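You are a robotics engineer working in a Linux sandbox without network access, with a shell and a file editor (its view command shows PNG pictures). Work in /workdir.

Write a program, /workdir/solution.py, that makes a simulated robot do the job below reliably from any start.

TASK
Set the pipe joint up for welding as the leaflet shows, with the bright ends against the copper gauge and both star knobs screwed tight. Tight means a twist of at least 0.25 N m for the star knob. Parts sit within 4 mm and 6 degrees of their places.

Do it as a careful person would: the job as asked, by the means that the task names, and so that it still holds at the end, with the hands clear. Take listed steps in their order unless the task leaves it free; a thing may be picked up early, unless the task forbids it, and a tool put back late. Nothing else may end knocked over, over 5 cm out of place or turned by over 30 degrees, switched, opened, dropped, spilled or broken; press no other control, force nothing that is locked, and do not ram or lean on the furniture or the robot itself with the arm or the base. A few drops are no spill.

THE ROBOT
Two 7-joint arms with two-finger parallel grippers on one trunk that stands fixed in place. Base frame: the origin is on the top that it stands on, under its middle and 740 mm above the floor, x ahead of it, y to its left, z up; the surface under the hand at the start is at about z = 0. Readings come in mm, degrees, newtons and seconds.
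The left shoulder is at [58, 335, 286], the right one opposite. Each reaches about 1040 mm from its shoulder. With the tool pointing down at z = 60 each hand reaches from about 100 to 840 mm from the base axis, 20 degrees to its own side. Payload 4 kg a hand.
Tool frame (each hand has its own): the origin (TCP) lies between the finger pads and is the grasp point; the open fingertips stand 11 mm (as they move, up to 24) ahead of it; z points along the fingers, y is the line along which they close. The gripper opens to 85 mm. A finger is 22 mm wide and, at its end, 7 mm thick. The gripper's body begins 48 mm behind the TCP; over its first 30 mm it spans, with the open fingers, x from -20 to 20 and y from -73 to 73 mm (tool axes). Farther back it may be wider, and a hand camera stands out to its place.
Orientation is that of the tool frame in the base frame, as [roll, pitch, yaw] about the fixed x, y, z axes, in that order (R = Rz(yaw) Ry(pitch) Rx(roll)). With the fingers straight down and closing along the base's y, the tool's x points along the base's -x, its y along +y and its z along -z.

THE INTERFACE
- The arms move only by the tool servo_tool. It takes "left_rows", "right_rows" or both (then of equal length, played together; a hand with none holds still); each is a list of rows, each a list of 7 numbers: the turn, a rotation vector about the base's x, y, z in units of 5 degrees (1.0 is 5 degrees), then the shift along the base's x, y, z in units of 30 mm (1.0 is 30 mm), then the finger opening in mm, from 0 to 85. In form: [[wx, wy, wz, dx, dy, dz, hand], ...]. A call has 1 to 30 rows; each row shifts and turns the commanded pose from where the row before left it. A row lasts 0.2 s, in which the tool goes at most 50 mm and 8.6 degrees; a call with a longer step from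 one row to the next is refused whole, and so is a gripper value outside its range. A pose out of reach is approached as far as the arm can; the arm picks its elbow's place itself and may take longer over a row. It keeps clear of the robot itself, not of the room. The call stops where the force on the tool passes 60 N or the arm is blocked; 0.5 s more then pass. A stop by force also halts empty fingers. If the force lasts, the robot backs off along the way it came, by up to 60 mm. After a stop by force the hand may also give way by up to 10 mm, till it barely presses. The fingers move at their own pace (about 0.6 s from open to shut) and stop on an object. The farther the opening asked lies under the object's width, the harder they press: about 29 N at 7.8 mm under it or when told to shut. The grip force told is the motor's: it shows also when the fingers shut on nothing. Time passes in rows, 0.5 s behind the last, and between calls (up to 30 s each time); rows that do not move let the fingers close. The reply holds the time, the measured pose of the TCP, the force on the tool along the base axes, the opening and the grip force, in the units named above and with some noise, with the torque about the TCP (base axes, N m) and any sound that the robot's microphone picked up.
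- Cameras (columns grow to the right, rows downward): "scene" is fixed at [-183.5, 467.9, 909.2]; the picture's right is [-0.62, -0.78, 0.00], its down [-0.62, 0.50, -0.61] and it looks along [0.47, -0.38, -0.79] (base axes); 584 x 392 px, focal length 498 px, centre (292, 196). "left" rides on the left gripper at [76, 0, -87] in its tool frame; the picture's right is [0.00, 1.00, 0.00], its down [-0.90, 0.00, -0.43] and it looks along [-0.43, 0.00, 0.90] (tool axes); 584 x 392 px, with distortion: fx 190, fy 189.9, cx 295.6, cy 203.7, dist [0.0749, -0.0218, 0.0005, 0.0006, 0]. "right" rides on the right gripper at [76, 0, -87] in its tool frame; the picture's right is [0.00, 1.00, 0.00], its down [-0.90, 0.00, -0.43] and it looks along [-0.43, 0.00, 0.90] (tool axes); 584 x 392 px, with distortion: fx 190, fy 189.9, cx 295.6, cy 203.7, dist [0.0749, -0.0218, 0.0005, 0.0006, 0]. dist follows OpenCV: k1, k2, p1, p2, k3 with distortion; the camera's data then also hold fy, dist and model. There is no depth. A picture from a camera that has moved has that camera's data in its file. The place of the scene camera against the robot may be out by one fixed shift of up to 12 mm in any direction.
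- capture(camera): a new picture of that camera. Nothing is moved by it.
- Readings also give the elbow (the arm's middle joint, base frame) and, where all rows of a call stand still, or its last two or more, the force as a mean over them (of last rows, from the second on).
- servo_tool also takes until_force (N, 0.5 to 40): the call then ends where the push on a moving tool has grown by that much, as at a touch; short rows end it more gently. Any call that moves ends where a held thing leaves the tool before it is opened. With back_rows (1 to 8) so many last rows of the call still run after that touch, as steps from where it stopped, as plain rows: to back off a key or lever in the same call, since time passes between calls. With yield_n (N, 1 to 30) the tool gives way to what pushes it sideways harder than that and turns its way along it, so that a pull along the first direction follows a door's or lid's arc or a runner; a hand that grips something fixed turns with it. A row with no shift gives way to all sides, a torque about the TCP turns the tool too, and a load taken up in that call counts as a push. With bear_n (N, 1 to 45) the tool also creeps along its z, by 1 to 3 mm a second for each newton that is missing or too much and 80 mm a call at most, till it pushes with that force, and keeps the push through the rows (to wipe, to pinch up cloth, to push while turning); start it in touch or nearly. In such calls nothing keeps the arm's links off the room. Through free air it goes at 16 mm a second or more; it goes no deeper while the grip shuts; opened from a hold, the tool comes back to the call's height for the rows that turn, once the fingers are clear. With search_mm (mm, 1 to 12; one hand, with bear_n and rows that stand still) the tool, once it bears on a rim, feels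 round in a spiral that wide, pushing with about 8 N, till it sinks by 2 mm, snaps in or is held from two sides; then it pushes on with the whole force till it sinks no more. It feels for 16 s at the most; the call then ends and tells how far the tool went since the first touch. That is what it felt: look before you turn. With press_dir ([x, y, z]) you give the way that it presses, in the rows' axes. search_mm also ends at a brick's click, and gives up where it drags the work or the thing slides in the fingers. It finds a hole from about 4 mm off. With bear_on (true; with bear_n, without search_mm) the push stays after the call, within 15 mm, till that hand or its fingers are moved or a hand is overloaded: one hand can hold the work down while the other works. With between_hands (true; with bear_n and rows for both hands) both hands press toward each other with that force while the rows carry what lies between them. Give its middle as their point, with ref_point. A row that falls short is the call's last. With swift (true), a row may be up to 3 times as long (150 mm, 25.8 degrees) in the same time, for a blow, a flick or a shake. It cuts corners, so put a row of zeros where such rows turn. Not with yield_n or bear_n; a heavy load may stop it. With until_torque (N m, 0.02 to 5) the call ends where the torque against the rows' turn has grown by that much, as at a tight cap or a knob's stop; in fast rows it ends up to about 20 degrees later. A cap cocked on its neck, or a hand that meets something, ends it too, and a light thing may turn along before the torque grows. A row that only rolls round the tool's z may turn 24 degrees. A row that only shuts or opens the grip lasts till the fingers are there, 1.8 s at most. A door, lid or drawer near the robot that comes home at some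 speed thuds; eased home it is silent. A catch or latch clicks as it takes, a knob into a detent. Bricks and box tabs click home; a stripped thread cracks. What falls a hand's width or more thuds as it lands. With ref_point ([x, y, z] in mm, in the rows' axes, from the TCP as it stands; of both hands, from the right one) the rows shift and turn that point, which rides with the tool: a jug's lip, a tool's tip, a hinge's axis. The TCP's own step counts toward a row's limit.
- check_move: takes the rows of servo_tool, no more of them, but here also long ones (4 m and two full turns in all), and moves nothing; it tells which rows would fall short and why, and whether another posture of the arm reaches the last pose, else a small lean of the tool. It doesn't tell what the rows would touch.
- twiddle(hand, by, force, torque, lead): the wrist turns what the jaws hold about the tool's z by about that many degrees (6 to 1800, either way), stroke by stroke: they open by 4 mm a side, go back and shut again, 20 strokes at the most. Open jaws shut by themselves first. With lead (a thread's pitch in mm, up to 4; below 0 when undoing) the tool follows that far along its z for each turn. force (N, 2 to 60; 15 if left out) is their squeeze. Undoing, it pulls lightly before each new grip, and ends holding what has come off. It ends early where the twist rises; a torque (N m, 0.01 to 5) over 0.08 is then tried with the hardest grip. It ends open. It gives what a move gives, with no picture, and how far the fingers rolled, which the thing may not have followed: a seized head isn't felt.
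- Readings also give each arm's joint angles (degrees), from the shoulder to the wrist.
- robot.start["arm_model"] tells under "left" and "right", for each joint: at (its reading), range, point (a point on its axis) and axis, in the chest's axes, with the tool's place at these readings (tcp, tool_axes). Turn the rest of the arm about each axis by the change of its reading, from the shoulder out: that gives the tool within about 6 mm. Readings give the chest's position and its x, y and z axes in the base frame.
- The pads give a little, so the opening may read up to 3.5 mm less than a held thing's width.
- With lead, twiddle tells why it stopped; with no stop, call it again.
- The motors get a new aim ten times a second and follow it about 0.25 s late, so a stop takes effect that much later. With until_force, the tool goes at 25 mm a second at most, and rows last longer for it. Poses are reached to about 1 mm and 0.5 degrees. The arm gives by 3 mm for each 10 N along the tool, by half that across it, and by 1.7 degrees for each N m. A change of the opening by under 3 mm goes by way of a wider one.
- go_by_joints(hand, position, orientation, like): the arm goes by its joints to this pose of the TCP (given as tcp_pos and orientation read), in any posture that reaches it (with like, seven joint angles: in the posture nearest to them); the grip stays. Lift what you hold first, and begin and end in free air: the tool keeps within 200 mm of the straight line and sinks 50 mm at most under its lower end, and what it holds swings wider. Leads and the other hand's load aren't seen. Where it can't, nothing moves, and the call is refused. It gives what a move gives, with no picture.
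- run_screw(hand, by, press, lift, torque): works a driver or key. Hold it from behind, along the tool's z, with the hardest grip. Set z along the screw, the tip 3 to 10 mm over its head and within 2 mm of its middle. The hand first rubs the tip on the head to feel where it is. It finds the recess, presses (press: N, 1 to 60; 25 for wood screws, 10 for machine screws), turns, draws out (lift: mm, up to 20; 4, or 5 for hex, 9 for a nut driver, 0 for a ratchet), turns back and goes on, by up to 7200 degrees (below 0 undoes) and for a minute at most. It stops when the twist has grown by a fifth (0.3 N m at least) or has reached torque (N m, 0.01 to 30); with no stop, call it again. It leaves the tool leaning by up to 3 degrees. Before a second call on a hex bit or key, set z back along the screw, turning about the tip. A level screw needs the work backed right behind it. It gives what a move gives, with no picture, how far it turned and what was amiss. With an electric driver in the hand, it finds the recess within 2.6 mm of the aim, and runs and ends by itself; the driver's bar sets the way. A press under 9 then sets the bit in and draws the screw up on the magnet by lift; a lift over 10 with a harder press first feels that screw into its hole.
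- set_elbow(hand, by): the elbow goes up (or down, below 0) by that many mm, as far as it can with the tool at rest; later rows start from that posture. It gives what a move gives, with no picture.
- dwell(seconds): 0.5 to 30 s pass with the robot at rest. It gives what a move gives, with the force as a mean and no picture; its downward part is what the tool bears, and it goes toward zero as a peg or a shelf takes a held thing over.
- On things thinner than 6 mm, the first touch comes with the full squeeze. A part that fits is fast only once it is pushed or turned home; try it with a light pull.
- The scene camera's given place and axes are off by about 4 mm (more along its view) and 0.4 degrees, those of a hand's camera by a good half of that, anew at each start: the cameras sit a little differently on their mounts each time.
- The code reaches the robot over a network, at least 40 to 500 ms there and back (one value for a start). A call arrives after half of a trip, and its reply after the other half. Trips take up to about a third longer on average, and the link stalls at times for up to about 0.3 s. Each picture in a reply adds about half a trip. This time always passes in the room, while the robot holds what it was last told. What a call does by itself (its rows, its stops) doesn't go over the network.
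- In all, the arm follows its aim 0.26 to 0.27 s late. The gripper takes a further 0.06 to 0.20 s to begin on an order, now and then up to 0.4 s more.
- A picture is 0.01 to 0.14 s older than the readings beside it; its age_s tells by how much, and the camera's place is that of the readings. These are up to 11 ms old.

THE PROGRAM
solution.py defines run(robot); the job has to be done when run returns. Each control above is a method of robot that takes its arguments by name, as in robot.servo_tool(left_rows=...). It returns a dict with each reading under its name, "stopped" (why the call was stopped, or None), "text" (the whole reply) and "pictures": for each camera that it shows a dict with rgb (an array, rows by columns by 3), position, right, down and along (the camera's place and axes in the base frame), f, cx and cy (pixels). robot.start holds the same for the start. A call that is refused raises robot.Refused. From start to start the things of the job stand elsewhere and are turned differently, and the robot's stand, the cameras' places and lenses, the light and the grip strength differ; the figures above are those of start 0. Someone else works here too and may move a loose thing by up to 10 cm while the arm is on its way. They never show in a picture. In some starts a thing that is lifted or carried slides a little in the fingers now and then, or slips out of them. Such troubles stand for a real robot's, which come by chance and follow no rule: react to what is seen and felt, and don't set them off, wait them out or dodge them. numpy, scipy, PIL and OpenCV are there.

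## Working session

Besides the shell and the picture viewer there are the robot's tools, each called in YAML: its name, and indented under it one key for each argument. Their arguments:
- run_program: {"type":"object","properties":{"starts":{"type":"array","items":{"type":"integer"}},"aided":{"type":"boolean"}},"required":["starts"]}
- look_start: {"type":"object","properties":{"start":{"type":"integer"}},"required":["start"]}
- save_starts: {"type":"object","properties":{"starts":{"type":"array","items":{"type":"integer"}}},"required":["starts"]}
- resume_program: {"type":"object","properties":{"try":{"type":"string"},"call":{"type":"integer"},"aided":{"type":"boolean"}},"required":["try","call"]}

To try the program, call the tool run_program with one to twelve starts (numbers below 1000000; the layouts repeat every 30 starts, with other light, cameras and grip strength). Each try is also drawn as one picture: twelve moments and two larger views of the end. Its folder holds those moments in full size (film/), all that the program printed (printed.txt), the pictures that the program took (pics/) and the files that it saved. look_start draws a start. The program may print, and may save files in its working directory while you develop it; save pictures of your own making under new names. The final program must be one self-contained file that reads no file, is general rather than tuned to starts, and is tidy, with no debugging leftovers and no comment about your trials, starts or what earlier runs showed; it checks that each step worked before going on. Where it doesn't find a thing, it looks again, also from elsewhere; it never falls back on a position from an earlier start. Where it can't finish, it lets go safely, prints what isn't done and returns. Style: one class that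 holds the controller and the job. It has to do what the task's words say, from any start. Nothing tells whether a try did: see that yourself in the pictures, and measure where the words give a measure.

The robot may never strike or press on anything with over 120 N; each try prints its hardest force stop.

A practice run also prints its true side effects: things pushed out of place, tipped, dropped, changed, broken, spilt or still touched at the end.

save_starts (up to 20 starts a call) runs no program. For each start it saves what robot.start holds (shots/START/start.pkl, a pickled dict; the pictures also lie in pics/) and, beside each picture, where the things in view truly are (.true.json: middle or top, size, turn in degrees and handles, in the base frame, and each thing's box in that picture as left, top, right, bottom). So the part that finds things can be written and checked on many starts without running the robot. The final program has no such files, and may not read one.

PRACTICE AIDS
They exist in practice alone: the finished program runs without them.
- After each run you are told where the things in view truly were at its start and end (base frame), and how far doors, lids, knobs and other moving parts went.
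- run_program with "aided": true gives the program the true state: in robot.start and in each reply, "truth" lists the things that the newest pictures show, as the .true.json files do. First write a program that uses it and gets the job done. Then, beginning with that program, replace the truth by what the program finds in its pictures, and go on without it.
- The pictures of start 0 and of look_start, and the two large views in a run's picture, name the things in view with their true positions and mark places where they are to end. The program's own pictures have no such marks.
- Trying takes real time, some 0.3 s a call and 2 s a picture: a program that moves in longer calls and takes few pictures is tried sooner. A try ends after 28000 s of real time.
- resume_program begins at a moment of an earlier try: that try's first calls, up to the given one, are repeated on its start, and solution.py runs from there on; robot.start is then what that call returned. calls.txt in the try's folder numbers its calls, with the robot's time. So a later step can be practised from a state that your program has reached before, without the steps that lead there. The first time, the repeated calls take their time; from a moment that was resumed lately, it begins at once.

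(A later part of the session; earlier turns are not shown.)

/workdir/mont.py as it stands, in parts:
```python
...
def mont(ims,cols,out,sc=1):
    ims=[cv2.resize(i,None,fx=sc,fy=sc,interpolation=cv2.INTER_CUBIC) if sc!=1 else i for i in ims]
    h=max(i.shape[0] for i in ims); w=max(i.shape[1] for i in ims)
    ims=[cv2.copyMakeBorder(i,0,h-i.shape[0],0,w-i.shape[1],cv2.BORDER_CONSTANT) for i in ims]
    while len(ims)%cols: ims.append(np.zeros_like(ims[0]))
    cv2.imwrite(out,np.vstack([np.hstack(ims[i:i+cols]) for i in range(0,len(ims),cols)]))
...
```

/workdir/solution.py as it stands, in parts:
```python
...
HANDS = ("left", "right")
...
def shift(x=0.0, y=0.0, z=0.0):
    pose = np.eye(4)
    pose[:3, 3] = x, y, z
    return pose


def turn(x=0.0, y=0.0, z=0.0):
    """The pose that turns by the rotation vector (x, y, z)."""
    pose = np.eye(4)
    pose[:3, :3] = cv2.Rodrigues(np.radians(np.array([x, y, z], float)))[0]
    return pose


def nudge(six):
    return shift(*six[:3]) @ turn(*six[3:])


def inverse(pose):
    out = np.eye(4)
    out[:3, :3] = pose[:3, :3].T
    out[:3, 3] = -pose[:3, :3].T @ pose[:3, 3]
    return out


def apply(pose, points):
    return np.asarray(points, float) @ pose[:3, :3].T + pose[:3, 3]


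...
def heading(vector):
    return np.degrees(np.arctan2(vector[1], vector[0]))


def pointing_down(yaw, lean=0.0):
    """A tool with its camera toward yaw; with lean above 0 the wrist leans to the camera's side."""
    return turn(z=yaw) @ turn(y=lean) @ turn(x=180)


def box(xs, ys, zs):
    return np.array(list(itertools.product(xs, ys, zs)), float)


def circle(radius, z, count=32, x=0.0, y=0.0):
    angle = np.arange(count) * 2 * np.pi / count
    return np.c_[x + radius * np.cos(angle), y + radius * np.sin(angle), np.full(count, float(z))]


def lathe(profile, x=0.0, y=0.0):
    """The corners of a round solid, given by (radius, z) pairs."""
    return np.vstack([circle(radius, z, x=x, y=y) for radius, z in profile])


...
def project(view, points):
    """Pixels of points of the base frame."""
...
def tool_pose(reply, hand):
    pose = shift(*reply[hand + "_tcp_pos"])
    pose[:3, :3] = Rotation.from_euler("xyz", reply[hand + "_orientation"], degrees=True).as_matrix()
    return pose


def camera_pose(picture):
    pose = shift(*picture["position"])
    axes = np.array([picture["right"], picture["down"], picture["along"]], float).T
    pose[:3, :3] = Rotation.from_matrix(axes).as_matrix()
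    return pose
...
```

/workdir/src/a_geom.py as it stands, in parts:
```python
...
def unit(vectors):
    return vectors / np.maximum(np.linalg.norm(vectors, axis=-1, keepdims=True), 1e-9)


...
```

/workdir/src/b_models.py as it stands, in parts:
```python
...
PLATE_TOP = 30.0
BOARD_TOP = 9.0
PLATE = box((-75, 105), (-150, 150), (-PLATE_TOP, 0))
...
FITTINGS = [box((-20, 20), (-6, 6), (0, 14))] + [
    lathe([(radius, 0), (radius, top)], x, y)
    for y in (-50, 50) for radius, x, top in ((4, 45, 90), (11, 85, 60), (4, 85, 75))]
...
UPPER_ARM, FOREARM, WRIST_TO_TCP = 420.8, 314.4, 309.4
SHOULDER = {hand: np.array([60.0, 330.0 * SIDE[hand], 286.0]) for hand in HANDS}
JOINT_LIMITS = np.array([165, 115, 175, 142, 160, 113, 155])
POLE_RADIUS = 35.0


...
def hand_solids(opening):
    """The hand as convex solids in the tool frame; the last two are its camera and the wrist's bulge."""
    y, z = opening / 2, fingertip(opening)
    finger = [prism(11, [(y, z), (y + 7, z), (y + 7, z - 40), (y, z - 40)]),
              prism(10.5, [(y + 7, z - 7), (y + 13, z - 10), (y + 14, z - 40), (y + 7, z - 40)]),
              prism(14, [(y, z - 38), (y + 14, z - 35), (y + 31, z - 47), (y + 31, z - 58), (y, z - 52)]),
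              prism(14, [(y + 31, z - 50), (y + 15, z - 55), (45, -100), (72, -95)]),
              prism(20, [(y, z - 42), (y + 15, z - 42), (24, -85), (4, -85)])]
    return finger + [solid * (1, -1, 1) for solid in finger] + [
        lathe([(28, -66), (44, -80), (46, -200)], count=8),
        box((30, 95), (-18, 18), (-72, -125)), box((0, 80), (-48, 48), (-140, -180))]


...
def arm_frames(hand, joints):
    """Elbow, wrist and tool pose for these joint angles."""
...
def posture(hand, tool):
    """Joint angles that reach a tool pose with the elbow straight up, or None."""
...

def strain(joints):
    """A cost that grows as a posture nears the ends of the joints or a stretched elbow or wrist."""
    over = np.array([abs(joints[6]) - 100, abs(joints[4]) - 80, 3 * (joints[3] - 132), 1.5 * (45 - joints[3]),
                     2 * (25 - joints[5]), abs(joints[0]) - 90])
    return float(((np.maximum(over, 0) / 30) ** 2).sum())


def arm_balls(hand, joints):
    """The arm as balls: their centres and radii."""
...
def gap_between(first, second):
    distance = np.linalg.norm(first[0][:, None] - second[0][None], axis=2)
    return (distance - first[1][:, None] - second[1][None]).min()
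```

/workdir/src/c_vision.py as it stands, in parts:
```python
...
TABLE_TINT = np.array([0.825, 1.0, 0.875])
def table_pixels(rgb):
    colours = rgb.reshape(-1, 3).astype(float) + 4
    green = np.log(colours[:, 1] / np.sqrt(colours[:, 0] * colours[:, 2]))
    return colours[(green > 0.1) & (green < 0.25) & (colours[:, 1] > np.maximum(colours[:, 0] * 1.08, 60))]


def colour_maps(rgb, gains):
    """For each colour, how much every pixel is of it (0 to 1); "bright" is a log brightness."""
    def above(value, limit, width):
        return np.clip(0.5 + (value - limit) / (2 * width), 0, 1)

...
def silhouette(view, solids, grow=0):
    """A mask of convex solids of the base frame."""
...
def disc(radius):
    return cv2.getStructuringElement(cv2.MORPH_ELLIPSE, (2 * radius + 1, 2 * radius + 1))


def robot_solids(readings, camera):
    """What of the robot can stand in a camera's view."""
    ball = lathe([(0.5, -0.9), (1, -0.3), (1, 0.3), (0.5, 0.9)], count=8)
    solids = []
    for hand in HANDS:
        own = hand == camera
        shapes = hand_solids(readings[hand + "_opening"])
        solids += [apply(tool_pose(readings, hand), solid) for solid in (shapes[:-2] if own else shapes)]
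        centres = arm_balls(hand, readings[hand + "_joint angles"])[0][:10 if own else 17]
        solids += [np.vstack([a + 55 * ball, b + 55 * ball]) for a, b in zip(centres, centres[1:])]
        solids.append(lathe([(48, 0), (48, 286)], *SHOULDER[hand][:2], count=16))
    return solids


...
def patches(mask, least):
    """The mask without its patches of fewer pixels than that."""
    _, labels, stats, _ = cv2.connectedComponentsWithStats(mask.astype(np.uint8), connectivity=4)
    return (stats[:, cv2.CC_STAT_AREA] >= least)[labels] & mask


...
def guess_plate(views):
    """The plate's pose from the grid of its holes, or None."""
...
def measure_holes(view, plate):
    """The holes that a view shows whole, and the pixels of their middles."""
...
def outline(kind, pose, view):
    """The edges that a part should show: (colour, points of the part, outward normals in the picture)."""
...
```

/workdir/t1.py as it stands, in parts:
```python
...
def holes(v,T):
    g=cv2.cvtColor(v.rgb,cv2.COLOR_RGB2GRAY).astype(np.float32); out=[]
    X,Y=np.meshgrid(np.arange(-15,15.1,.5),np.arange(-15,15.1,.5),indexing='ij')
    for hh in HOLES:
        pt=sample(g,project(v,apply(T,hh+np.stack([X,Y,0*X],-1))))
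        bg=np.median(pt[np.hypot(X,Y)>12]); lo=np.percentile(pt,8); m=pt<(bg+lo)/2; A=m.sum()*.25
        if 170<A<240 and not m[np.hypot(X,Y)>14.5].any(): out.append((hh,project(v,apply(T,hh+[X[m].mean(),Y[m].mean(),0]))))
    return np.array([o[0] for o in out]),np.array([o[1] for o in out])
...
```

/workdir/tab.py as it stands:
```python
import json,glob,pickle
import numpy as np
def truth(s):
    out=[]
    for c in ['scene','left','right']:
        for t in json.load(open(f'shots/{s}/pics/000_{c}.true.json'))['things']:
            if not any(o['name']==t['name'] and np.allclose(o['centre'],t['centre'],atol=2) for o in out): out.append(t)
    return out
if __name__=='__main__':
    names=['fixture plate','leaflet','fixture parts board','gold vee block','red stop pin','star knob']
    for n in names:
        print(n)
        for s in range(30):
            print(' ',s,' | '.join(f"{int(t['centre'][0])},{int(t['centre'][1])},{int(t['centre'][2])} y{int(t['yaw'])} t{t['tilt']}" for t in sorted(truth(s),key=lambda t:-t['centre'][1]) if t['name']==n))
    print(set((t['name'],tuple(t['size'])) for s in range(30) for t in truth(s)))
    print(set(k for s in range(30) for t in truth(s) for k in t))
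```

```bash
cd /workdir && cp solution.py old_aided.py && python3 - <<'E'
import re
s=open('src/b_models.py').read()
s=s.replace("""        lathe([(28, -66), (44, -80), (46, -200)], count=8),
""","""        lathe([(28, -66), (44, -80), (46, -200)], count=8), box((-20, 20), (-30, 30), (-58, -80)),
""")
s=s.replace('''def strain(joints):''','''def raised(hand, joints, radius, height):
    """A posture in the same direction with the tool pointing down, no farther out and no lower than given."""
    reach = arm_frames(hand, joints)[1] - SHOULDER[hand]
    spot = shift(np.clip(np.hypot(*reach[:2]), 270, radius), 0, max(reach[2] - WRIST_TO_TCP, height - SHOULDER[hand][2]))
    lifted = posture(hand, shift(*SHOULDER[hand]) @ turn(z=heading(reach)) @ spot @ pointing_down(0))
    return None if lifted is None else np.r_[lifted[:6], joints[6]]


def strain(joints):''')
s=s.replace('''POLE_RADIUS = 35.0
''','''FOLDED = np.array([0, -8, 0, 58, 0, 112, 0.0])
STANDS = [lathe([(48, 0), (48, 330)], *SHOULDER[hand][:2], count=16) for hand in HANDS] + [
    lathe([(35, 0), (35, 1000)], count=16)]
CAMERA_IN_TOOL = shift(76, 0, -87) @ turn(y=-25.5) @ turn(z=90)
''')
open('src/b_models.py','w').write(s)
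s=open('src/c_vision.py').read()
s=s.replace("""        solids.append(lathe([(48, 0), (48, 286)], *SHOULDER[hand][:2], count=16))
    return solids
""","""    return solids + STANDS[:2]
""")
open('src/c_vision.py','w').write(s)
E
cat > src/d_world.py <<'E'


# ---------------------------------------------------------------- the bench as a map of heights

MAP_CORNER = np.array([-320.0, -1024.0])
CELL, VOXEL = 4, 16
CELLS = MAP_CORNER + CELL * (np.moveaxis(np.indices((320, 500)), 0, -1) + 0.5)
LEVELS = (0, 9, 18, 30, 45, 60, 80, 105, 135, 170, 210)
UNSEEN, WALL = 280, 1000


def solids_of(parts):
    return [apply(part.pose, solid) for part in parts for solid, _ in part.kind.solids]


def floor_seen(view, plate, parts):
    """For each pixel, the height of the table, board or plate that it shows, or would but for the parts."""
    floor = np.full(view.free.shape, WALL, np.float32)
    floor[patches(view.colours["wood"] > 0.5, 150)] = BOARD_TOP
    floor[patches(view.colours["table"] > 0.5, 60)] = 0
    known = solids_of(parts)
    if plate is not None:
        floor[silhouette(view, [apply(plate, PLATE)]) & (view.colours["grey"] > 0.5)] = PLATE_TOP
        known += [apply(plate, solid) for solid in FITTINGS]
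    covered = silhouette(view, known, 2)
    unknown = (floor == WALL) | covered | (view.free == 0)
    foreign = cv2.morphologyEx((unknown & ~covered).astype(np.uint8), cv2.MORPH_OPEN, disc(2)) > 0
    floor = floor[tuple(ndimage.distance_transform_edt(unknown, return_distances=False, return_indices=True))]
    return np.where(foreign | (view.free == 0), WALL, floor)


def carve(heights, view, plate=None, parts=()):
    """Lowers the map wherever the view sees past a height to the floor behind."""
    floor = np.pad(floor_seen(view, plate, parts), 1, constant_values=WALL)
    near = np.linalg.norm(CELLS - view.pose[:2, 3], axis=2) < 1.6 * view.pose[2, 3]
    for level in LEVELS:
        open_cells = np.nonzero(near & (heights > level))
        pixels = project(view, np.c_[CELLS[open_cells], np.full(len(open_cells[0]), level)])
        column, row = np.clip(np.round(pixels).astype(int) + 1, 0, np.array(floor.shape[::-1]) - 1).T
        heights[tuple(index[floor[row, column] <= level] for index in open_cells)] = level


def bench_of(heights):
    """The cells over the table and round the robot; walls may stand anywhere else."""
    table = patches(cv2.morphologyEx((heights == 0).astype(np.uint8), cv2.MORPH_OPEN, disc(3)) > 0, 400)
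    robot = np.vstack([circle(135, 0, *SHOULDER[hand][:2]) for hand in HANDS] + [circle(200, 0)])
    corners = np.vstack([np.argwhere(table), (robot[:, :2] - MAP_CORNER) / CELL]).astype(np.int32)
    return cv2.fillConvexPoly(np.zeros(heights.shape, np.uint8), cv2.convexHull(corners[:, ::-1].copy()), 1) > 0


def relief(heights, solids):
    """A map of heights by the millimetre, with the walls and these convex solids on it."""
    fine = np.where(bench_of(heights), heights, WALL).astype(np.float32).repeat(CELL, 0).repeat(CELL, 1)
    for solid in solids:
        low, high = (np.clip(corner[:2] - MAP_CORNER, 0, fine.shape).astype(int) for corner in (solid.min(0), solid.max(0) + 1))
        window = np.s_[low[0]:high[0], low[1]:high[1]]
        planes = ConvexHull(solid).equations
        rise = np.where(np.abs(planes[:, 2]) < 1e-4, 1e-4, planes[:, 2])
        z = -((np.moveaxis(np.mgrid[window], 0, -1) + MAP_CORNER + 0.5) @ planes[:, :2].T + planes[:, 3]) / rise
        top, bottom = z[..., rise > 0].min(-1), z[..., rise < 0].max(-1)
        fine[window] = np.maximum(fine[window], np.where(top >= bottom, top, 0))
    return fine


def height_under(fine, points):
    cells = np.clip((points[..., :2] - MAP_CORNER).astype(int), 0, np.array(fine.shape) - 1)
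    return fine[cells[..., 0], cells[..., 1]]


def distance_field(fine):
    """For each voxel over the bench, how far the nearest thing is."""
    coarse = fine.reshape(fine.shape[0] // VOXEL, VOXEL, -1, VOXEL).max((1, 3))
    return VOXEL * (ndimage.distance_transform_edt(coarse[..., None] < VOXEL * np.arange(60)) - 0.5)


def room_around(field, balls):
    """The least gap between any of the balls and the things on the bench."""
    voxels = (balls[0] - np.r_[MAP_CORNER, 0]) / VOXEL - 0.5
    return (ndimage.map_coordinates(field, voxels.T, order=1, mode="nearest") - balls[1]).min()
E
cat > src/e_job.py <<'E'


# ---------------------------------------------------------------- the job

OTHER = {"left": "right", "right": "left"}
LIFTS = (None, (700, 240), (460, 280), (340, 360), (280, 450))
SIGHTS = unit(np.array([(u, v, 1) for u in (0, -0.6, 0.6) for v in (-0.15, -0.55)]))
SURVEY = ((-170, 0), (-190, 300), (-20, 420), (130, 330), (110, 0), (130, -330), (-20, -420), (-190, -300))


class PipeJointJob:
    """Finds the fixture and its parts with the cameras and puts the joint together."""

    def __init__(self, robot):
        self.robot = robot
        self.readings = robot.start
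        self.opening = dict.fromkeys(HANDS, 85.0)
        self.held = dict.fromkeys(HANDS)
        self.tints = {}
        self.mounts = {camera: np.eye(4) for camera in HANDS + ("scene",)}
        self.plate = None
        self.loose, self.placed = [], []
        self.heights = np.full(CELLS.shape[:2], UNSEEN, np.float32)
        self.views = [self.view_of(camera, picture) for camera, picture in robot.start["pictures"].items()]
        self.fine = self.field = None
        self.update_map(self.views)

    # ------------------------------------------------------------ moving

    def command(self, control, **arguments):
        """Calls a control of the robot and keeps its readings; returns why it stopped, if it did."""
        self.readings = getattr(self.robot, control)(**arguments)
        return self.readings["stopped"]

    def tool(self, hand):
        return tool_pose(self.readings, hand)

    def joints(self, hand):
        return np.array(self.readings[hand + "_joint angles"], float)

    def balls(self, hand, joints):
        """An arm from above its shoulder on, with what it holds."""
        centres, radii = arm_balls(hand, joints)
        load = self.held[hand]
        if load is not None:
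            corners = apply(arm_frames(hand, joints)[2] @ load.hold, load.kind.corners[::9])
            centres, radii = np.vstack([centres, corners]), np.r_[radii, np.full(len(corners), 15)]
        return centres[3:], radii[3:]

    def room_for(self, hand, joints, other=None):
        """The least gap between an arm and the room or the other arm, whose balls may be given."""
        balls = self.balls(hand, joints)
        other = other or self.balls(OTHER[hand], self.joints(OTHER[hand]))
        return min(room_around(self.field, balls), gap_between(balls, other) - 15)

    def route(self, hand, goal):
        """Postures that lead to a goal clear of everything, or None."""
        start, other = self.joints(hand), self.balls(OTHER[hand], self.joints(OTHER[hand]))
        ends = [self.room_for(hand, joints, other) for joints in (start, goal)]
        if ends[1] < -10:
            return None
        for lifts in sorted(itertools.product(range(len(LIFTS)), repeat=2), key=sum):
            vias = [raised(hand, joints, *LIFTS[lift]) for joints, lift in zip((start, goal), lifts) if lift]
            if any(via is None for via in vias):
                continue
            path = [start] + vias + [goal]
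            steps = np.vstack([np.linspace(a, b, int(np.abs(b - a).max() / 3) + 2) for a, b in zip(path, path[1:])])
            needed = np.minimum(20, np.minimum(*(gap - 6 + 0.3 * np.abs(steps - end).max(1)
                                                 for gap, end in zip(ends, (start, goal)))))
            if all(self.room_for(hand, joints, other) > gap for joints, gap in zip(steps, needed)):
                return path
        return None

    def follow(self, hand, path, tool=None):
        """Goes through postures by the joints, in short hops; the last one may be given as an exact pose."""
        hops = np.vstack([np.linspace(a, b, int(np.abs(b - a)[:6].max() / 55) + 2)[1:] for a, b in zip(path, path[1:])])
        for count, joints in enumerate(hops, 1):
            pose = tool if tool is not None and count == len(hops) else arm_frames(hand, joints)[2]
            angles = Rotation.from_matrix(pose[:3, :3]).as_euler("xyz", degrees=True)
            stopped = self.command("go_by_joints", hand=hand, position=pose[:3, 3].tolist(),
                                   orientation=angles.tolist(), like=joints.tolist())
            if stopped:
                raise RuntimeError(f"the {hand} arm was stopped on its way: {stopped}")

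    def folded(self, hand):
        """The posture in which an idle arm waits, high over its stand."""
        options = [FOLDED + np.r_[swing, np.zeros(6)] for swing in range(-60, 41, 20)]
        return max(options, key=lambda joints: min(room_around(self.field, arm_balls(hand, joints)), 0) * 0
                   + min(room_around(self.field, self.balls(hand, joints)), 30) - abs(joints[0] + 20) / 10)

    def rest(self, hand):
        goal = self.folded(hand)
        if np.abs(goal - self.joints(hand)).max() > 10:
            path = self.route(hand, goal)
            if path is None:
                raise RuntimeError(f"the {hand} arm has no clear way to its rest")
            self.follow(hand, path)

    def travel(self, hand, tool):
        """Brings the tool to a pose in free air; an idle arm that is in the way folds up first."""
        goal = posture(hand, tool)
        if goal is None:
            raise RuntimeError(f"a pose is out of the {hand} arm's reach")
        path = self.route(hand, goal)
        crowded = gap_between(self.balls(hand, goal), self.balls(OTHER[hand], self.joints(OTHER[hand]))) < 50
        if (path is None or crowded) and self.held[OTHER[hand]] is None:
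            self.rest(OTHER[hand])
            path = self.route(hand, goal)
        if path is None:
            raise RuntimeError(f"the {hand} arm has no clear way")
        self.follow(hand, path, tool)

    # ------------------------------------------------------------ looking

    def view_of(self, camera, picture):
        """A picture with its camera's pose, its colours and the pixels that the robot leaves free."""
        rgb = picture["rgb"].astype(np.float32)
        table = table_pixels(rgb)
        if len(table) > self.tints.get(camera, (200, None))[0]:
            colour = np.median(table, axis=0)
            self.tints[camera] = len(table), TABLE_TINT * colour[1] / colour
        lens = np.array([[picture["f"], 0, picture["cx"]], [0, picture.get("fy", picture["f"]), picture["cy"]], [0, 0, 1]])
        view = SimpleNamespace(camera=camera, rgb=rgb, lens=lens, dist=np.array(picture.get("dist", np.zeros(5)), float),
                               nominal=camera_pose(picture), pose=camera_pose(picture) @ self.mounts[camera],
                               colours=colour_maps(rgb, self.tints.get(camera, (0, np.ones(3)))[1]))
        view.free = (~silhouette(view, robot_solids(self.readings, camera), 2)).astype(np.float32)
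        return view

    def look(self, camera):
        return self.view_of(camera, self.robot.capture(camera=camera)["pictures"][camera])

    def viewpoints(self, point, distance, slant, hands, earlier):
        """Tool poses from which a camera sees a point, the best first: (hand, pose, joints, eye)."""
        options = []
        for yaw, lean, sight in itertools.product(range(0, 360, 30), range(-60, 46, 15), SIGHTS):
            attitude = pointing_down(yaw, lean)
            camera = attitude @ CAMERA_IN_TOOL
            ray = camera[:3, :3] @ sight
            cost = ((np.degrees(np.arccos(-ray[2])) - slant) / 15) ** 2 + 3 * (1 - sight[2]) + (lean / 60) ** 2
            for view in earlier:
                cost += 4 * np.exp(-(np.linalg.norm(ray - unit(point - view.pose[:3, 3])) / 0.6) ** 2)
                cost += max(camera[:3, 0] @ view.pose[:3, 0], 0) ** 2
            for hand, farther in itertools.product(hands if cost < 12 else (), (1, 1.25, 1.6)):
                eye = point - farther * distance * ray
                tool = shift(*(eye - camera[:3, 3])) @ attitude
                joints = posture(hand, tool)
                if joints is not None:
                    way = np.abs(joints - self.joints(hand))
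                    options.append((cost + 5 * (farther - 1) + strain(joints) + way.max() / 120 + way[0] / 60,
                                    hand, tool, joints, eye))
        return [option[1:] for option in sorted(options, key=lambda option: option[0])]

    def inspect(self, point, distance, slant, hands=HANDS, earlier=()):
        """Pictures a point from about that distance and slant, unlike the earlier views; None if it cannot."""
        others = {hand: self.balls(OTHER[hand], self.joints(OTHER[hand]) if self.held[OTHER[hand]]
                                   else self.folded(OTHER[hand])) for hand in hands}
        tries = 0
        for hand, tool, joints, eye in self.viewpoints(point, distance, slant, hands, earlier):
            line = np.linspace(eye, point + 100 * unit(eye - point), 8), np.zeros(8)
            if self.room_for(hand, joints, others[hand]) < 15 or min(
                    room_around(self.field, line), gap_between(line, others[hand])) < 5:
                continue
            try:
                self.travel(hand, tool)
                if self.held[OTHER[hand]] is None and gap_between(line, self.balls(OTHER[hand], self.joints(OTHER[hand]))) < 50:
                    self.rest(OTHER[hand])
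                return self.look(hand)
            except (RuntimeError, self.robot.Refused) as trouble:
                tries += 1
                self.note(trouble)
                if tries > 3:
                    break
        return None

    def note(self, *what):
        pass

    def update_map(self, views=(), without=None):
        """Takes new views into the map and puts the fixture and the parts on it."""
        parts = self.loose + self.placed
        for view in views:
            carve(self.heights, view, self.plate, parts)
        solids = STANDS + solids_of(part for part in parts if part is not without)
        if self.plate is not None:
            solids += [apply(self.plate, solid) for solid in [PLATE] + FITTINGS]
        self.fine = relief(self.heights, solids)
        self.field = distance_field(self.fine)

    def survey(self, spots, distance):
        """Pictures these spots from above."""
        for spot in spots:
            view = self.inspect(np.r_[spot[:2], 0], distance, 10)
            if view is not None:
                self.views.append(view)
                self.update_map([view])

    def find_plate(self):
        for spot in ([], [(330, 0)], [(330, -300)], [(330, 300)], [(550, -150), (550, 150)]):
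            self.survey(spot, 420)
            rough = guess_plate(self.views)
            if rough is None:
                continue
            self.survey([rough[:3, 3]], 380)
            self.plate = guess_plate(self.views[-1:])
            if self.plate is not None:
                self.update_map(self.views[-1:])
                return
        raise RuntimeError("the fixture plate was not found")

    def calibrate(self):
        """Measures the plate's pose, and how the cameras sit on the hands, by the plate's holes."""
        sightings = []
        for hand in HANDS:
            views = []
            for x, y in ((0, 0), (-20, 40), (-20, -40), (20, 0), (0, 0)):
                view = self.inspect(apply(self.plate, (x, y, 0)), 230, 20, [hand], views)
                if view is not None:
                    views.append(view)
                    sightings.append((view, *measure_holes(view, self.plate)))
                if sum(len(holes) >= 8 for each, holes, _ in sightings if each.camera == hand) == 3:
                    break
            self.views += views
        if sum(len(holes) >= 8 for _, holes, _ in sightings) < 2:
            raise RuntimeError("the plate's holes could not be measured")
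        rough, spread = self.plate, np.r_[20, 20, 0.3, 0.05, 0.05, 5, np.tile([3, 3, 3, 0.3, 0.3, 0.3], 2)]

        def misfit(values):
            self.plate = rough @ nudge(values[:6])
            self.mounts.update(left=nudge(values[6:12]), right=nudge(values[12:]))
            for view in self.views:
                view.pose = view.nominal @ self.mounts[view.camera]
            gaps = [(project(view, apply(self.plate, holes)) - pixels).ravel() for view, holes, pixels in sightings]
            return np.r_[np.concatenate(gaps) / 0.25, values / spread]

        solved = least_squares(misfit, np.zeros(18), loss="soft_l1", x_scale=spread)
        gaps = misfit(solved.x)
        self.note("calibrated", [len(h) for _, h, _ in sightings], solved.x, np.sqrt(np.mean(gaps[:-18] ** 2)) * 0.25, self.plate[:3, 3], heading(self.plate[:2, 0]))

    def run(self):
        self.find_plate()
        self.survey(apply(self.plate, np.c_[SURVEY, np.zeros(len(SURVEY))]), 380)
        self.calibrate()


def run(robot):
    PipeJointJob(robot).run()
E
cat > src/z_dev.py <<'E'


import pickle, time, traceback
np.set_printoptions(suppress=True, precision=2, linewidth=200)


class Dev(PipeJointJob):
    def __init__(self, robot):
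        self.record = []
        super().__init__(robot)

    def note(self, *what):
        print(f"[{self.readings['time_s']:.0f}]", *what)

    def view_of(self, camera, picture):
        view = super().view_of(camera, picture)
        view.index = len(self.record)
        self.record.append((camera, {k: v for k, v in picture.items()}, {k: v for k, v in self.readings.items() if k != 'pictures'}))
        return view

    def command(self, control, **a):
        stopped = super().command(control, **a)
        if control == 'go_by_joints':
            off = np.abs(self.joints(a['hand']) - a['like']).max()
            if off > 10: self.note('posture off', a['hand'], np.array(a['like']), self.joints(a['hand']))
        return stopped


def run(robot):
    t0 = time.process_time()
    job = Dev(robot)
    try:
        job.run()
    except Exception:
        print(traceback.format_exc())
    job.note('end; cpu', round(time.process_time() - t0))
    pickle.dump(dict(record=job.record, plate=job.plate, mounts=job.mounts, heights=job.heights), open('record.pkl', 'wb'))
E
cat > build.py <<'E'
import sys,glob
fs=[f for f in sorted(glob.glob('src/*.py')) if 'dev' in sys.argv or 'z_dev' not in f]
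open('solution.py','w').write(''.join(open(f).read() for f in fs))
E
python3 build.py dev && python3 - <<'E'
exec(open('solution.py').read())
d=pickle.load(open('shots/1/start.pkl','rb'))
print(inverse(tool_pose(d,'left'))@camera_pose(d['pictures']['left']),CAMERA_IN_TOOL)
t=time.time(); j=Dev(SimpleNamespace(start=d)); print(time.time()-t)
t=time.time(); v=j.viewpoints(np.array([300,-50,0.]),380,10,HANDS,()); print(time.time()-t,len(v),v[0])
print(j.folded('left'),j.folded('right'),[j.room_for(h,j.joints(h)) for h in HANDS])
t=time.time(); print(j.route('left',j.folded('left')),time.time()-t)
cv2.imwrite('v/m.png',cv2.applyColorMap((np.sqrt(np.minimum(j.fine,400)/400)*255).astype(np.uint8)[::-2,::-2],cv2.COLORMAP_TURBO))
E
```

```text
[[  0.    -0.9   -0.43  75.8 ]
 [  1.     0.     0.    -0.7 ]
 [  0.    -0.43   0.9  -86.7 ]
 [  0.     0.     0.     1.  ]] [[  0.    -0.9   -0.43  76.  ]
 [  1.     0.     0.     0.  ]
 [  0.    -0.43   0.9  -87.  ]
 [  0.     0.     0.     1.  ]]
0.4060845375061035
0.13280701637268066 1422 ('right', array([[   0.  ,    1.  ,    0.  ,  300.  ],
       [   0.87,   -0.  ,    0.5 , -158.  ],
       [   0.5 ,    0.  ,   -0.87,  256.87],
       [   0.  ,    0.  ,    0.  ,    1.  ]]), array([  4.12,  -2.18,   0.  , 127.48, -36.02,  58.01, 106.3 ]), array([ 300.  , -135.68,  370.21]))
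[-20.  -8.   0.  58.   0. 112.   0.] [-20.  -8.   0.  58.   0. 112.   0.] [np.float64(47.778466856285036), np.float64(57.279588445174184)]
[array([-19. ,  23.2, -61.7,  88.7,  20.6,  80.4, 135.8]), array([-20.,  -8.,   0.,  58.,   0., 112.,   0.])] 0.008543729782104492
```

View /workdir/v/m.png

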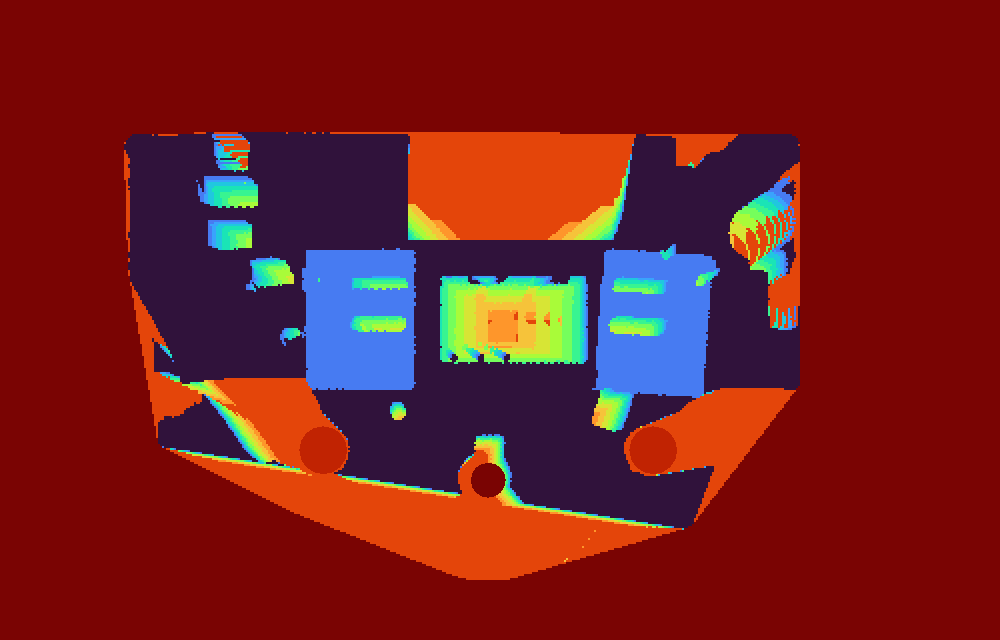

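run_program:
  starts: [0,9,14]

```text
start 0: the program ran to its end; ended at 86 s after 35 calls; force stops 0; side effects: none; picture: runs/008_start0/film.png
truly, at the start (base frame, mm): gold vee block middle [191.0, 186.0, 23.0], turned 65.0 degrees; red stop pin middle [290.0, 481.0, 12.0], turned 156.0 degrees; steel pipe end middle [356.0, 302.0, 30.0], turned 1.0 degrees; blue clamp strap middle [436.0, 304.0, 25.0], turned 1.0 degrees; gold vee block middle [272.0, -200.0, 34.0], turned -89.0 degrees; red stop pin middle [416.0, -332.0, 40.0], turned -95.0 degrees; steel pipe end middle [356.0, -204.0, 30.0], turned -179.0 degrees; blue clamp strap middle [437.0, -203.0, 25.0], turned 1.0 degrees; copper gap gauge middle [434.0, 414.0, 57.0], turned -89.0 degrees; star knob middle [377.0, 463.0, 15.0], turned 154.0 degrees; star knob middle [226.0, -365.0, 12.0], turned -98.0 degrees; fixture parts board middle [365.0, 342.0, 14.0], turned -89.0 degrees; leaflet middle [622.0, 19.0, 133.0], turned -90.0 degrees; fixture plate middle [365.0, 50.0, 60.0], turned -90.0 degrees; fixture parts board middle [368.0, -244.0, 14.0], turned -89.0 degrees
truly, at the end (base frame, mm): gold vee block middle [191.0, 186.0, 23.0], turned 65.0 degrees; red stop pin middle [290.0, 481.0, 12.0], turned 156.0 degrees; steel pipe end middle [356.0, 302.0, 30.0], turned 1.0 degrees; blue clamp strap middle [436.0, 304.0, 25.0], turned 1.0 degrees; gold vee block middle [272.0, -200.0, 34.0], turned -89.0 degrees; red stop pin middle [416.0, -332.0, 40.0], turned -95.0 degrees; steel pipe end middle [356.0, -204.0, 30.0], turned -179.0 degrees; blue clamp strap middle [437.0, -203.0, 25.0], turned 1.0 degrees; copper gap gauge middle [434.0, 414.0, 57.0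], turned -89.0 degrees; star knob middle [377.0, 463.0, 15.0], turned 154.0 degrees; star knob middle [226.0, -365.0, 12.0], turned -98.0 degrees; fixture plate middle [365.0, 50.0, 60.0], turned -90.0 degrees; leaflet middle [622.0, 19.0, 133.0], turned -90.0 degrees; fixture parts board middle [368.0, -244.0, 14.0], turned -89.0 degrees; fixture parts board middle [365.0, 342.0, 14.0], turned -89.0 degrees
[85] calibrated [14, 10, 11, 18, 15, 15] [ 3.17  6.78  0.13  0.01  0.03  0.01  1.15 -1.78  0.25 -0.42  0.21 -0.01 -2.77 -0.41  2.03 -0.23 -0.06  0.07] 0.1785222058674009 [349.17  49.78  30.13] 0.010347183252908485
[85] end; cpu 4

start 9: the program ran to its end; ended at 67 s after 35 calls; force stops 0; side effects: none; picture: runs/008_start9/film.png
truly, at the start (base frame, mm): gold vee block middle [115.0, -215.0, 23.0], turned 175.0 degrees; red stop pin middle [179.0, 11.0, 40.0], turned 77.0 degrees; steel pipe end middle [247.0, -92.0, 30.0], turned 45.0 degrees; blue clamp strap middle [304.0, -35.0, 25.0], turned 45.0 degrees; gold vee block middle [356.0, -441.0, 23.0], turned 60.0 degrees; red stop pin middle [447.0, -462.0, 31.0], turned -133.0 degrees; steel pipe end middle [616.0, -458.0, 30.0], turned -136.0 degrees; blue clamp strap middle [674.0, -402.0, 25.0], turned 44.0 degrees; copper gap gauge middle [226.0, 42.0, 57.0], turned -45.0 degrees; star knob middle [142.0, 58.0, 11.0], turned 86.0 degrees; star knob middle [484.0, -684.0, 11.0], turned -163.0 degrees; leaflet middle [633.0, -93.0, 133.0], turned -45.0 degrees; fixture plate middle [435.0, -272.0, 60.0], turned -45.0 degrees; fixture parts board middle [226.0, -57.0, 14.0], turned -45.0 degrees; fixture parts board middle [651.0, -479.0, 14.0], turned -46.0 degrees
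truly, at the end (base frame, mm): gold vee block middle [115.0, -215.0, 23.0], turned 175.0 degrees; red stop pin middle [179.0, 11.0, 40.0], turned 77.0 degrees; steel pipe end middle [247.0, -92.0, 30.0], turned 45.0 degrees; blue clamp strap middle [304.0, -35.0, 25.0], turned 45.0 degrees; gold vee block middle [356.0, -441.0, 23.0], turned 60.0 degrees; red stop pin middle [447.0, -462.0, 31.0], turned -133.0 degrees; steel pipe end middle [616.0, -458.0, 30.0], turned -136.0 degrees; blue clamp strap middle [674.0, -402.0, 25.0], turned 44.0 degrees; copper gap gauge middle [226.0, 42.0, 57.0], turned -45.0 degrees; star knob middle [142.0, 58.0, 11.0], turned 86.0 degrees; star knob middle [484.0, -684.0, 11.0], turned -163.0 degrees; fixture plate middle [435.0, -272.0, 60.0], turned -45.0 degrees; fixture parts board middle [651.0, -479.0, 14.0], turned -46.0 degrees; leaflet middle [633.0, -93.0, 133.0], turned -45.0 degrees; fixture parts board middle [226.0, -57.0, 14.0], turned -45.0 degrees
[67] calibrated [12, 12, 12, 16, 16, 16] [ 3.78  0.37 -0.27  0.04  0.02  0.04  1.86  1.96 -3.26  0.05  0.2  -0.15  1.19 -0.8  -5.09 -0.04 -0.01  0.04] 0.14371929664488886 [ 424.09 -282.03   29.73] 45.03864022832564
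[67] end; cpu 4

start 14: the program ran to its end; ended at 77 s after 39 calls; force stops 0; side effects: none; picture: runs/008_start14/film.png
truly, at the start (base frame, mm): gold vee block middle [362.0, 343.0, 23.0], turned -81.0 degrees; red stop pin middle [210.0, 94.0, 41.0], turned -165.0 degrees; steel pipe end middle [310.0, 158.0, 30.0], turned 0.0 degrees; blue clamp strap middle [391.0, 158.0, 25.0], turned 0.0 degrees; gold vee block middle [153.0, -178.0, 23.0], turned 91.0 degrees; red stop pin middle [194.0, -281.0, 31.0], turned 106.0 degrees; steel pipe end middle [309.0, -360.0, 30.0], turned -180.0 degrees; blue clamp strap middle [390.0, -360.0, 25.0], turned 0.0 degrees; copper gap gauge middle [391.0, 268.0, 57.0], turned -90.0 degrees; star knob middle [218.0, 335.0, 11.0], turned 139.0 degrees; star knob middle [409.0, -495.0, 20.0], turned -16.0 degrees; leaflet middle [575.0, -100.0, 133.0], turned -90.0 degrees; fixture parts board middle [320.0, -400.0, 14.0], turned -90.0 degrees; fixture plate middle [315.0, -100.0, 60.0], turned -90.0 degrees; fixture parts board middle [321.0, 198.0, 14.0], turned -90.0 degrees; red tape gun middle [459.0, -599.0, 29.0], turned 0.0 degrees
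truly, at the end (base frame, mm): gold vee block middle [362.0, 343.0, 23.0], turned -81.0 degrees; red stop pin middle [210.0, 94.0, 41.0], turned -165.0 degrees; steel pipe end middle [310.0, 158.0, 30.0], turned 0.0 degrees; blue clamp strap middle [391.0, 158.0, 25.0], turned 0.0 degrees; gold vee block middle [153.0, -178.0, 23.0], turned 91.0 degrees; red stop pin middle [194.0, -281.0, 31.0], turned 106.0 degrees; steel pipe end middle [309.0, -360.0, 30.0], turned -180.0 degrees; blue clamp strap middle [390.0, -360.0, 25.0], turned 0.0 degrees; copper gap gauge middle [391.0, 268.0, 57.0], turned -90.0 degrees; star knob middle [218.0, 335.0, 11.0], turned 139.0 degrees; star knob middle [409.0, -495.0, 20.0], turned -16.0 degrees; fixture plate middle [315.0, -100.0, 60.0], turned -90.0 degrees; leaflet middle [575.0, -100.0, 133.0], turned -90.0 degrees; fixture parts board middle [320.0, -400.0, 14.0], turned -90.0 degrees; fixture parts board middle [321.0, 198.0, 14.0], turned -90.0 degrees
[31] posture off left [  8.45  -1.33   0.   113.93  -0.    67.4   51.55] [ 25.1  -2.   16.4 114.5   0.7  67.3  51.1]
[77] calibrated [13, 13, 12, 12, 7, 13, 15] [-0.47 -1.39 -0.48  0.03 -0.    0.33  0.92 -2.13  2.03 -0.14 -0.14 -0.38  0.19 -1.65 -3.63 -0.48  0.02 -0.42] 0.208909978834647 [300.47 -99.61  29.52] -179.6711124284781
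[77] end; cpu 5
```

```bash
cd /workdir && ls runs/008_start14 src && cat > lib.py <<'E'
import glob
for f in sorted(glob.glob('src/[a-y]_*.py')): exec(compile(open(f).read(),f,'exec'))
import pickle,mont,time,json
from tab import truth
np.set_printoptions(suppress=True,precision=2,linewidth=190)
def load(path):
    """a job with all recorded views"""
    R=pickle.load(open(path+'/record.pkl','rb')); rec=R['record']
    start=dict(rec[0][2]); start['pictures']={c:p for c,p,_ in rec[:3]}
    j=PipeJointJob(SimpleNamespace(start=start,Refused=KeyError)); j.mounts=R['mounts']; j.plate=R['plate']; j.R=R
    j.note=print; j.views=[]
    for i,(c,p,r) in enumerate(rec):
        j.readings=r; v=j.view_of(c,p); v.index=i; v.readings=r; j.views.append(v)
    return j
def true_plate(s):
    p=[t for t in truth(s) if t['name']=='fixture plate'][0]
    return shift(*p['centre'][:2],30)@turn(z=p['yaw']+90)@shift(x=-15)
def draw(v,parts=(),mask=True,pts=()):
    im=v.rgb[:,:,::-1].astype(np.uint8).copy()
    if mask: cv2.drawContours(im,cv2.findContours((v.free>0).astype(np.uint8),cv2.RETR_LIST,cv2.CHAIN_APPROX_NONE)[0],-1,(255,0,255))
    for k,pose in parts:
        for c,P,n in outline(k,pose,v):
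            for u in np.round(project(v,apply(pose,P))).astype(int):
                if 0<=u[0]<584 and 0<=u[1]<392: im[u[1],u[0]]=(255,255,0)
    for u in np.round(pts).astype(int):
        if 0<=u[0]<584 and 0<=u[1]<392: im[u[1],u[0]]=(0,255,255)
    return im
def showmap(fine):
    return cv2.applyColorMap((np.sqrt(np.minimum(fine,400)/400)*255).astype(np.uint8)[::-2,::-2],cv2.COLORMAP_TURBO)
E
cat > t6.py <<'E'
from lib import *
j=load('runs/008_start14')
print(len(j.views))
mont.mont([draw(v,pts=measure_holes(v,j.plate)[1]) for v in j.views[3:]],4,'v/m.png',0.75)
E
python3 t6.py
```

```text
runs/008_start14:
calls.txt
film
film.png
pics
printed.txt
record.pkl
solution.py

src:
a_geom.py
b_models.py
c_vision.py
d_world.py
e_job.py
z_dev.py
18
```

View /workdir/v/m.png

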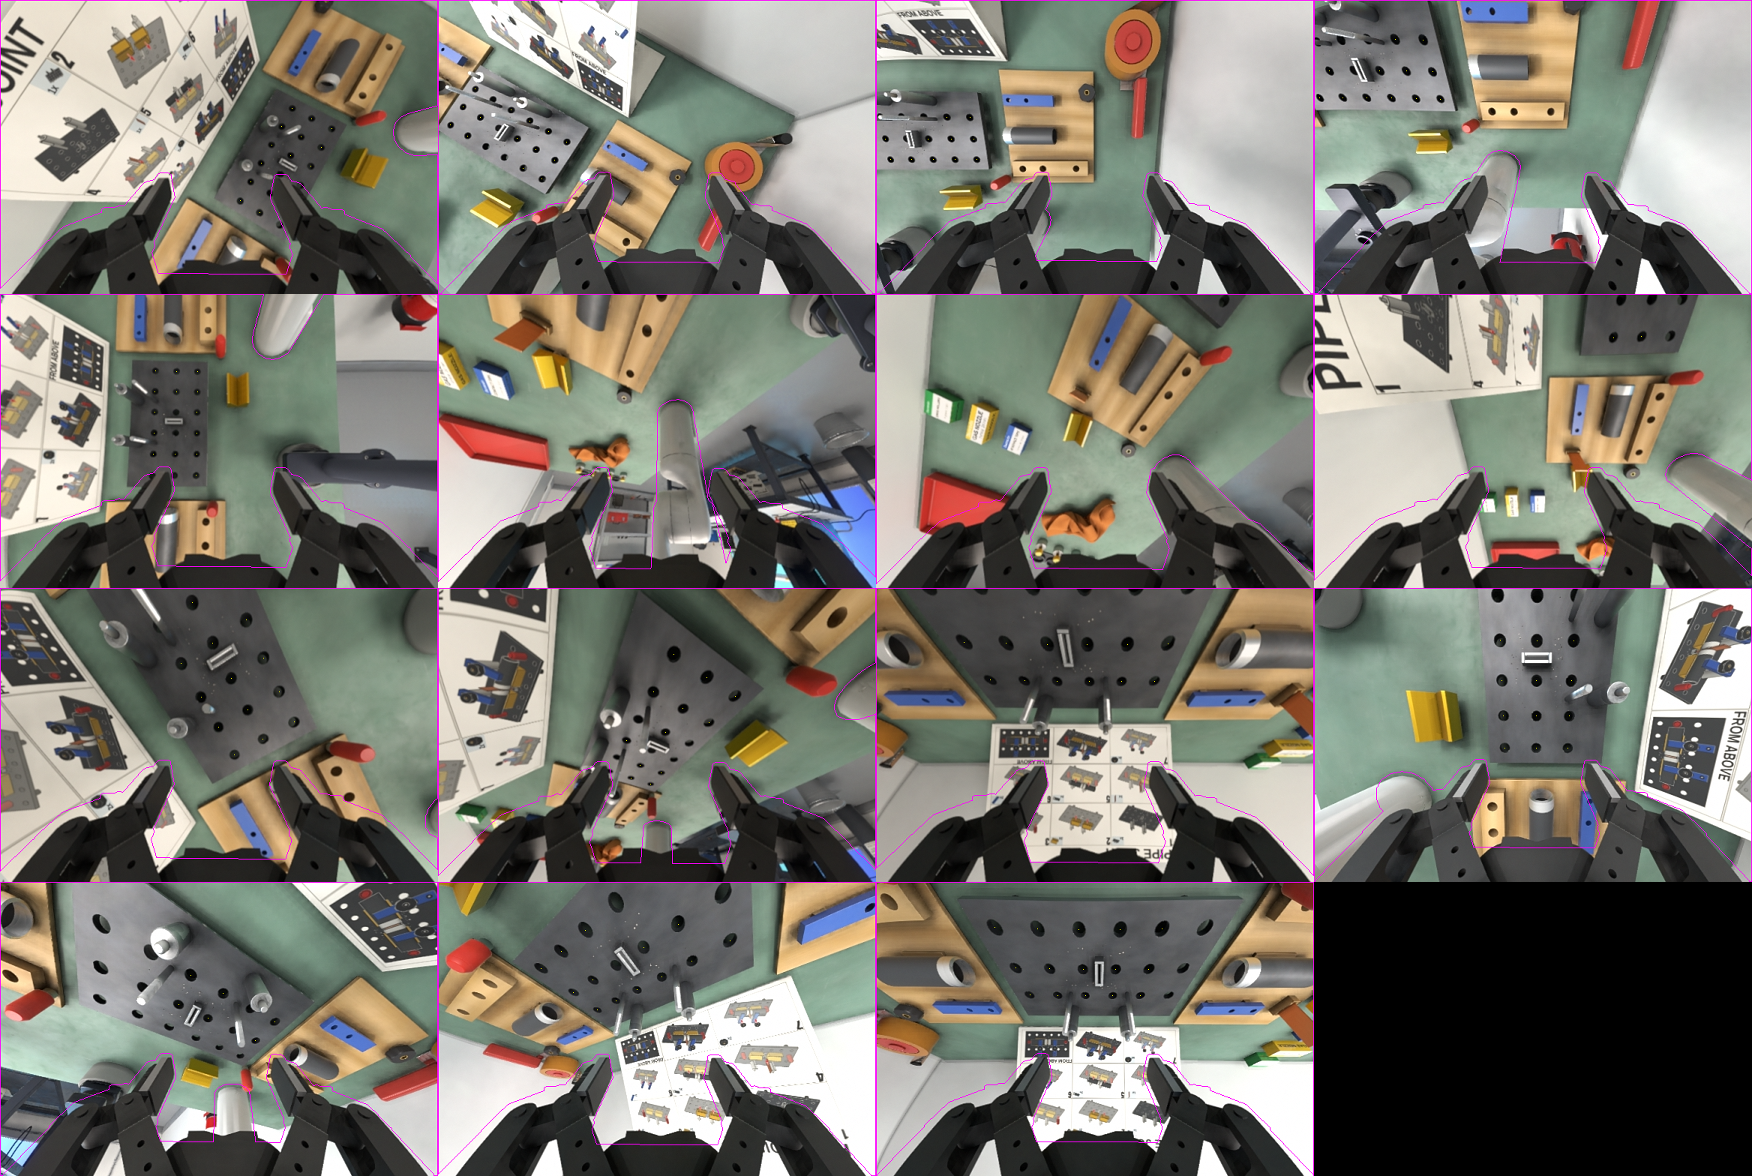

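```bash
cd /workdir && cat > t6.py <<'E'
from lib import *
j=load('runs/008_start14')
print(j.tints)
ims=[]
for v in (j.views[0],j.views[3],j.views[7]):
    ims+=[draw(v)]+[cv2.cvtColor((v.colours[c]*255).astype(np.uint8),cv2.COLOR_GRAY2BGR) for c in ('grey','table')]
    g=guess_plate([v]); print(None if g is None else (g[:3,3],heading(g[:2,0])))
mont.mont(ims,3,'v/m.png',0.8)
for s in (0,9,14):
    j=load(f'runs/008_start{s}'); P=j.plate
    S=[(v,*measure_holes(v,P)) for v in j.views[11:]]
    S=[x for x in S if len(x[1])>6]
    for v,h,px in S:
        e=project(v,apply(P,h))-px
        print(s,v.camera,len(h),e.mean(0),e.std(0),v.readings['time_s'],j.R['record'][v.index][1]['age_s'])
    for hand in HANDS:
        sp=np.r_[20,20,.3,.05,.05,5,3,3,3,.3,.3,.3]
        def f(x):
            out=[]
            for v,h,px in S:
                if v.camera==hand:
                    v.pose=v.nominal@nudge(x[6:]); out.append((project(v,apply(P@nudge(x[:6]),h))-px).ravel()/.25)
            return np.r_[np.concatenate(out),x/sp]
        r=least_squares(f,np.zeros(12),loss='soft_l1',x_scale=sp)
        print(hand,(P@nudge(r.x[:6]))[:3,3]-true_plate(s)[:3,3],r.x[6:],np.sqrt(np.mean(r.fun[:-12]**2))*.25)
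E
python3 t6.py
```

```text
{'scene': (54363, array([0.95, 1.  , 1.01])), 'right': (70330, array([0.99, 1.  , 0.98])), 'left': (91781, array([0.98, 1.  , 1.03]))}
(array([ 297.08, -118.87,   30.  ]), np.float64(-2.2025981617658057))
(array([302., -99.,  30.]), np.float64(0.0))
(array([300., -99.,  30.]), np.float64(0.0))
0 left 15 [0.13 0.16] [0.12 0.12] 46.2 0.046
0 left 10 [-0.17 -0.07] [0.17 0.17] 53.6 0.014
0 left 10 [-0.06 -0.09] [0.13 0.09] 61.8 0.029
0 right 18 [0.23 0.02] [0.15 0.12] 73.6 0.033
0 right 15 [-0.18 -0.04] [0.11 0.09] 80.4 0.033
0 right 15 [-0.06  0.02] [0.11 0.1 ] 85.3 0.044
left [-0.98 -0.44  0.14] [ 1.29 -0.98  0.57 -0.2   0.22 -0.03] 0.11036211168149948
right [-0.74 -0.05 -0.06] [-2.17 -0.5   2.14 -0.21 -0.21  0.14] 0.12084112685686654
9 left 11 [-0.09 -0.03] [0.12 0.1 ] 27.0 0.034
9 left 12 [-0.   -0.01] [0.12 0.08] 39.4 0.046
9 left 12 [0.12 0.05] [0.16 0.14] 44.3 0.033
9 right 16 [-0.08 -0.04] [0.12 0.14] 55.0 0.027
9 right 16 [0.09 0.06] [0.11 0.16] 58.6 0.024
9 right 16 [ 0.01 -0.02] [0.08 0.12] 67.0 0.025
left [-0.43  0.78 -0.3 ] [ 1.97  2.26 -2.95  0.1   0.17 -0.11] 0.11290413346846002
right [-0.39  0.57 -0.31] [ 0.46 -0.92 -5.01 -0.06  0.16 -0.18] 0.12421024522423438
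14 left 13 [0.17 0.03] [0.14 0.15] 37.5 0.029
14 left 12 [0.11 0.03] [0.14 0.12] 45.7 0.032
14 left 12 [-0.33 -0.06] [0.28 0.12] 51.4 0.031
14 right 12 [ 0.2  -0.04] [0.09 0.07] 64.7 0.043
14 right 13 [-0.22  0.15] [0.18 0.07] 75.4 0.041
14 right 15 [ 0.12 -0.01] [0.13 0.08] 77.3 0.045
left [0.86 1.29 0.03] [ 0.49 -1.18  2.06 -0.13 -0.19  0.07] 0.13078569891495756
right [ 0.71  0.74 -1.23] [ 0.46 -1.81 -2.99 -0.41  0.01 -0.36] 0.15206500446338275
```

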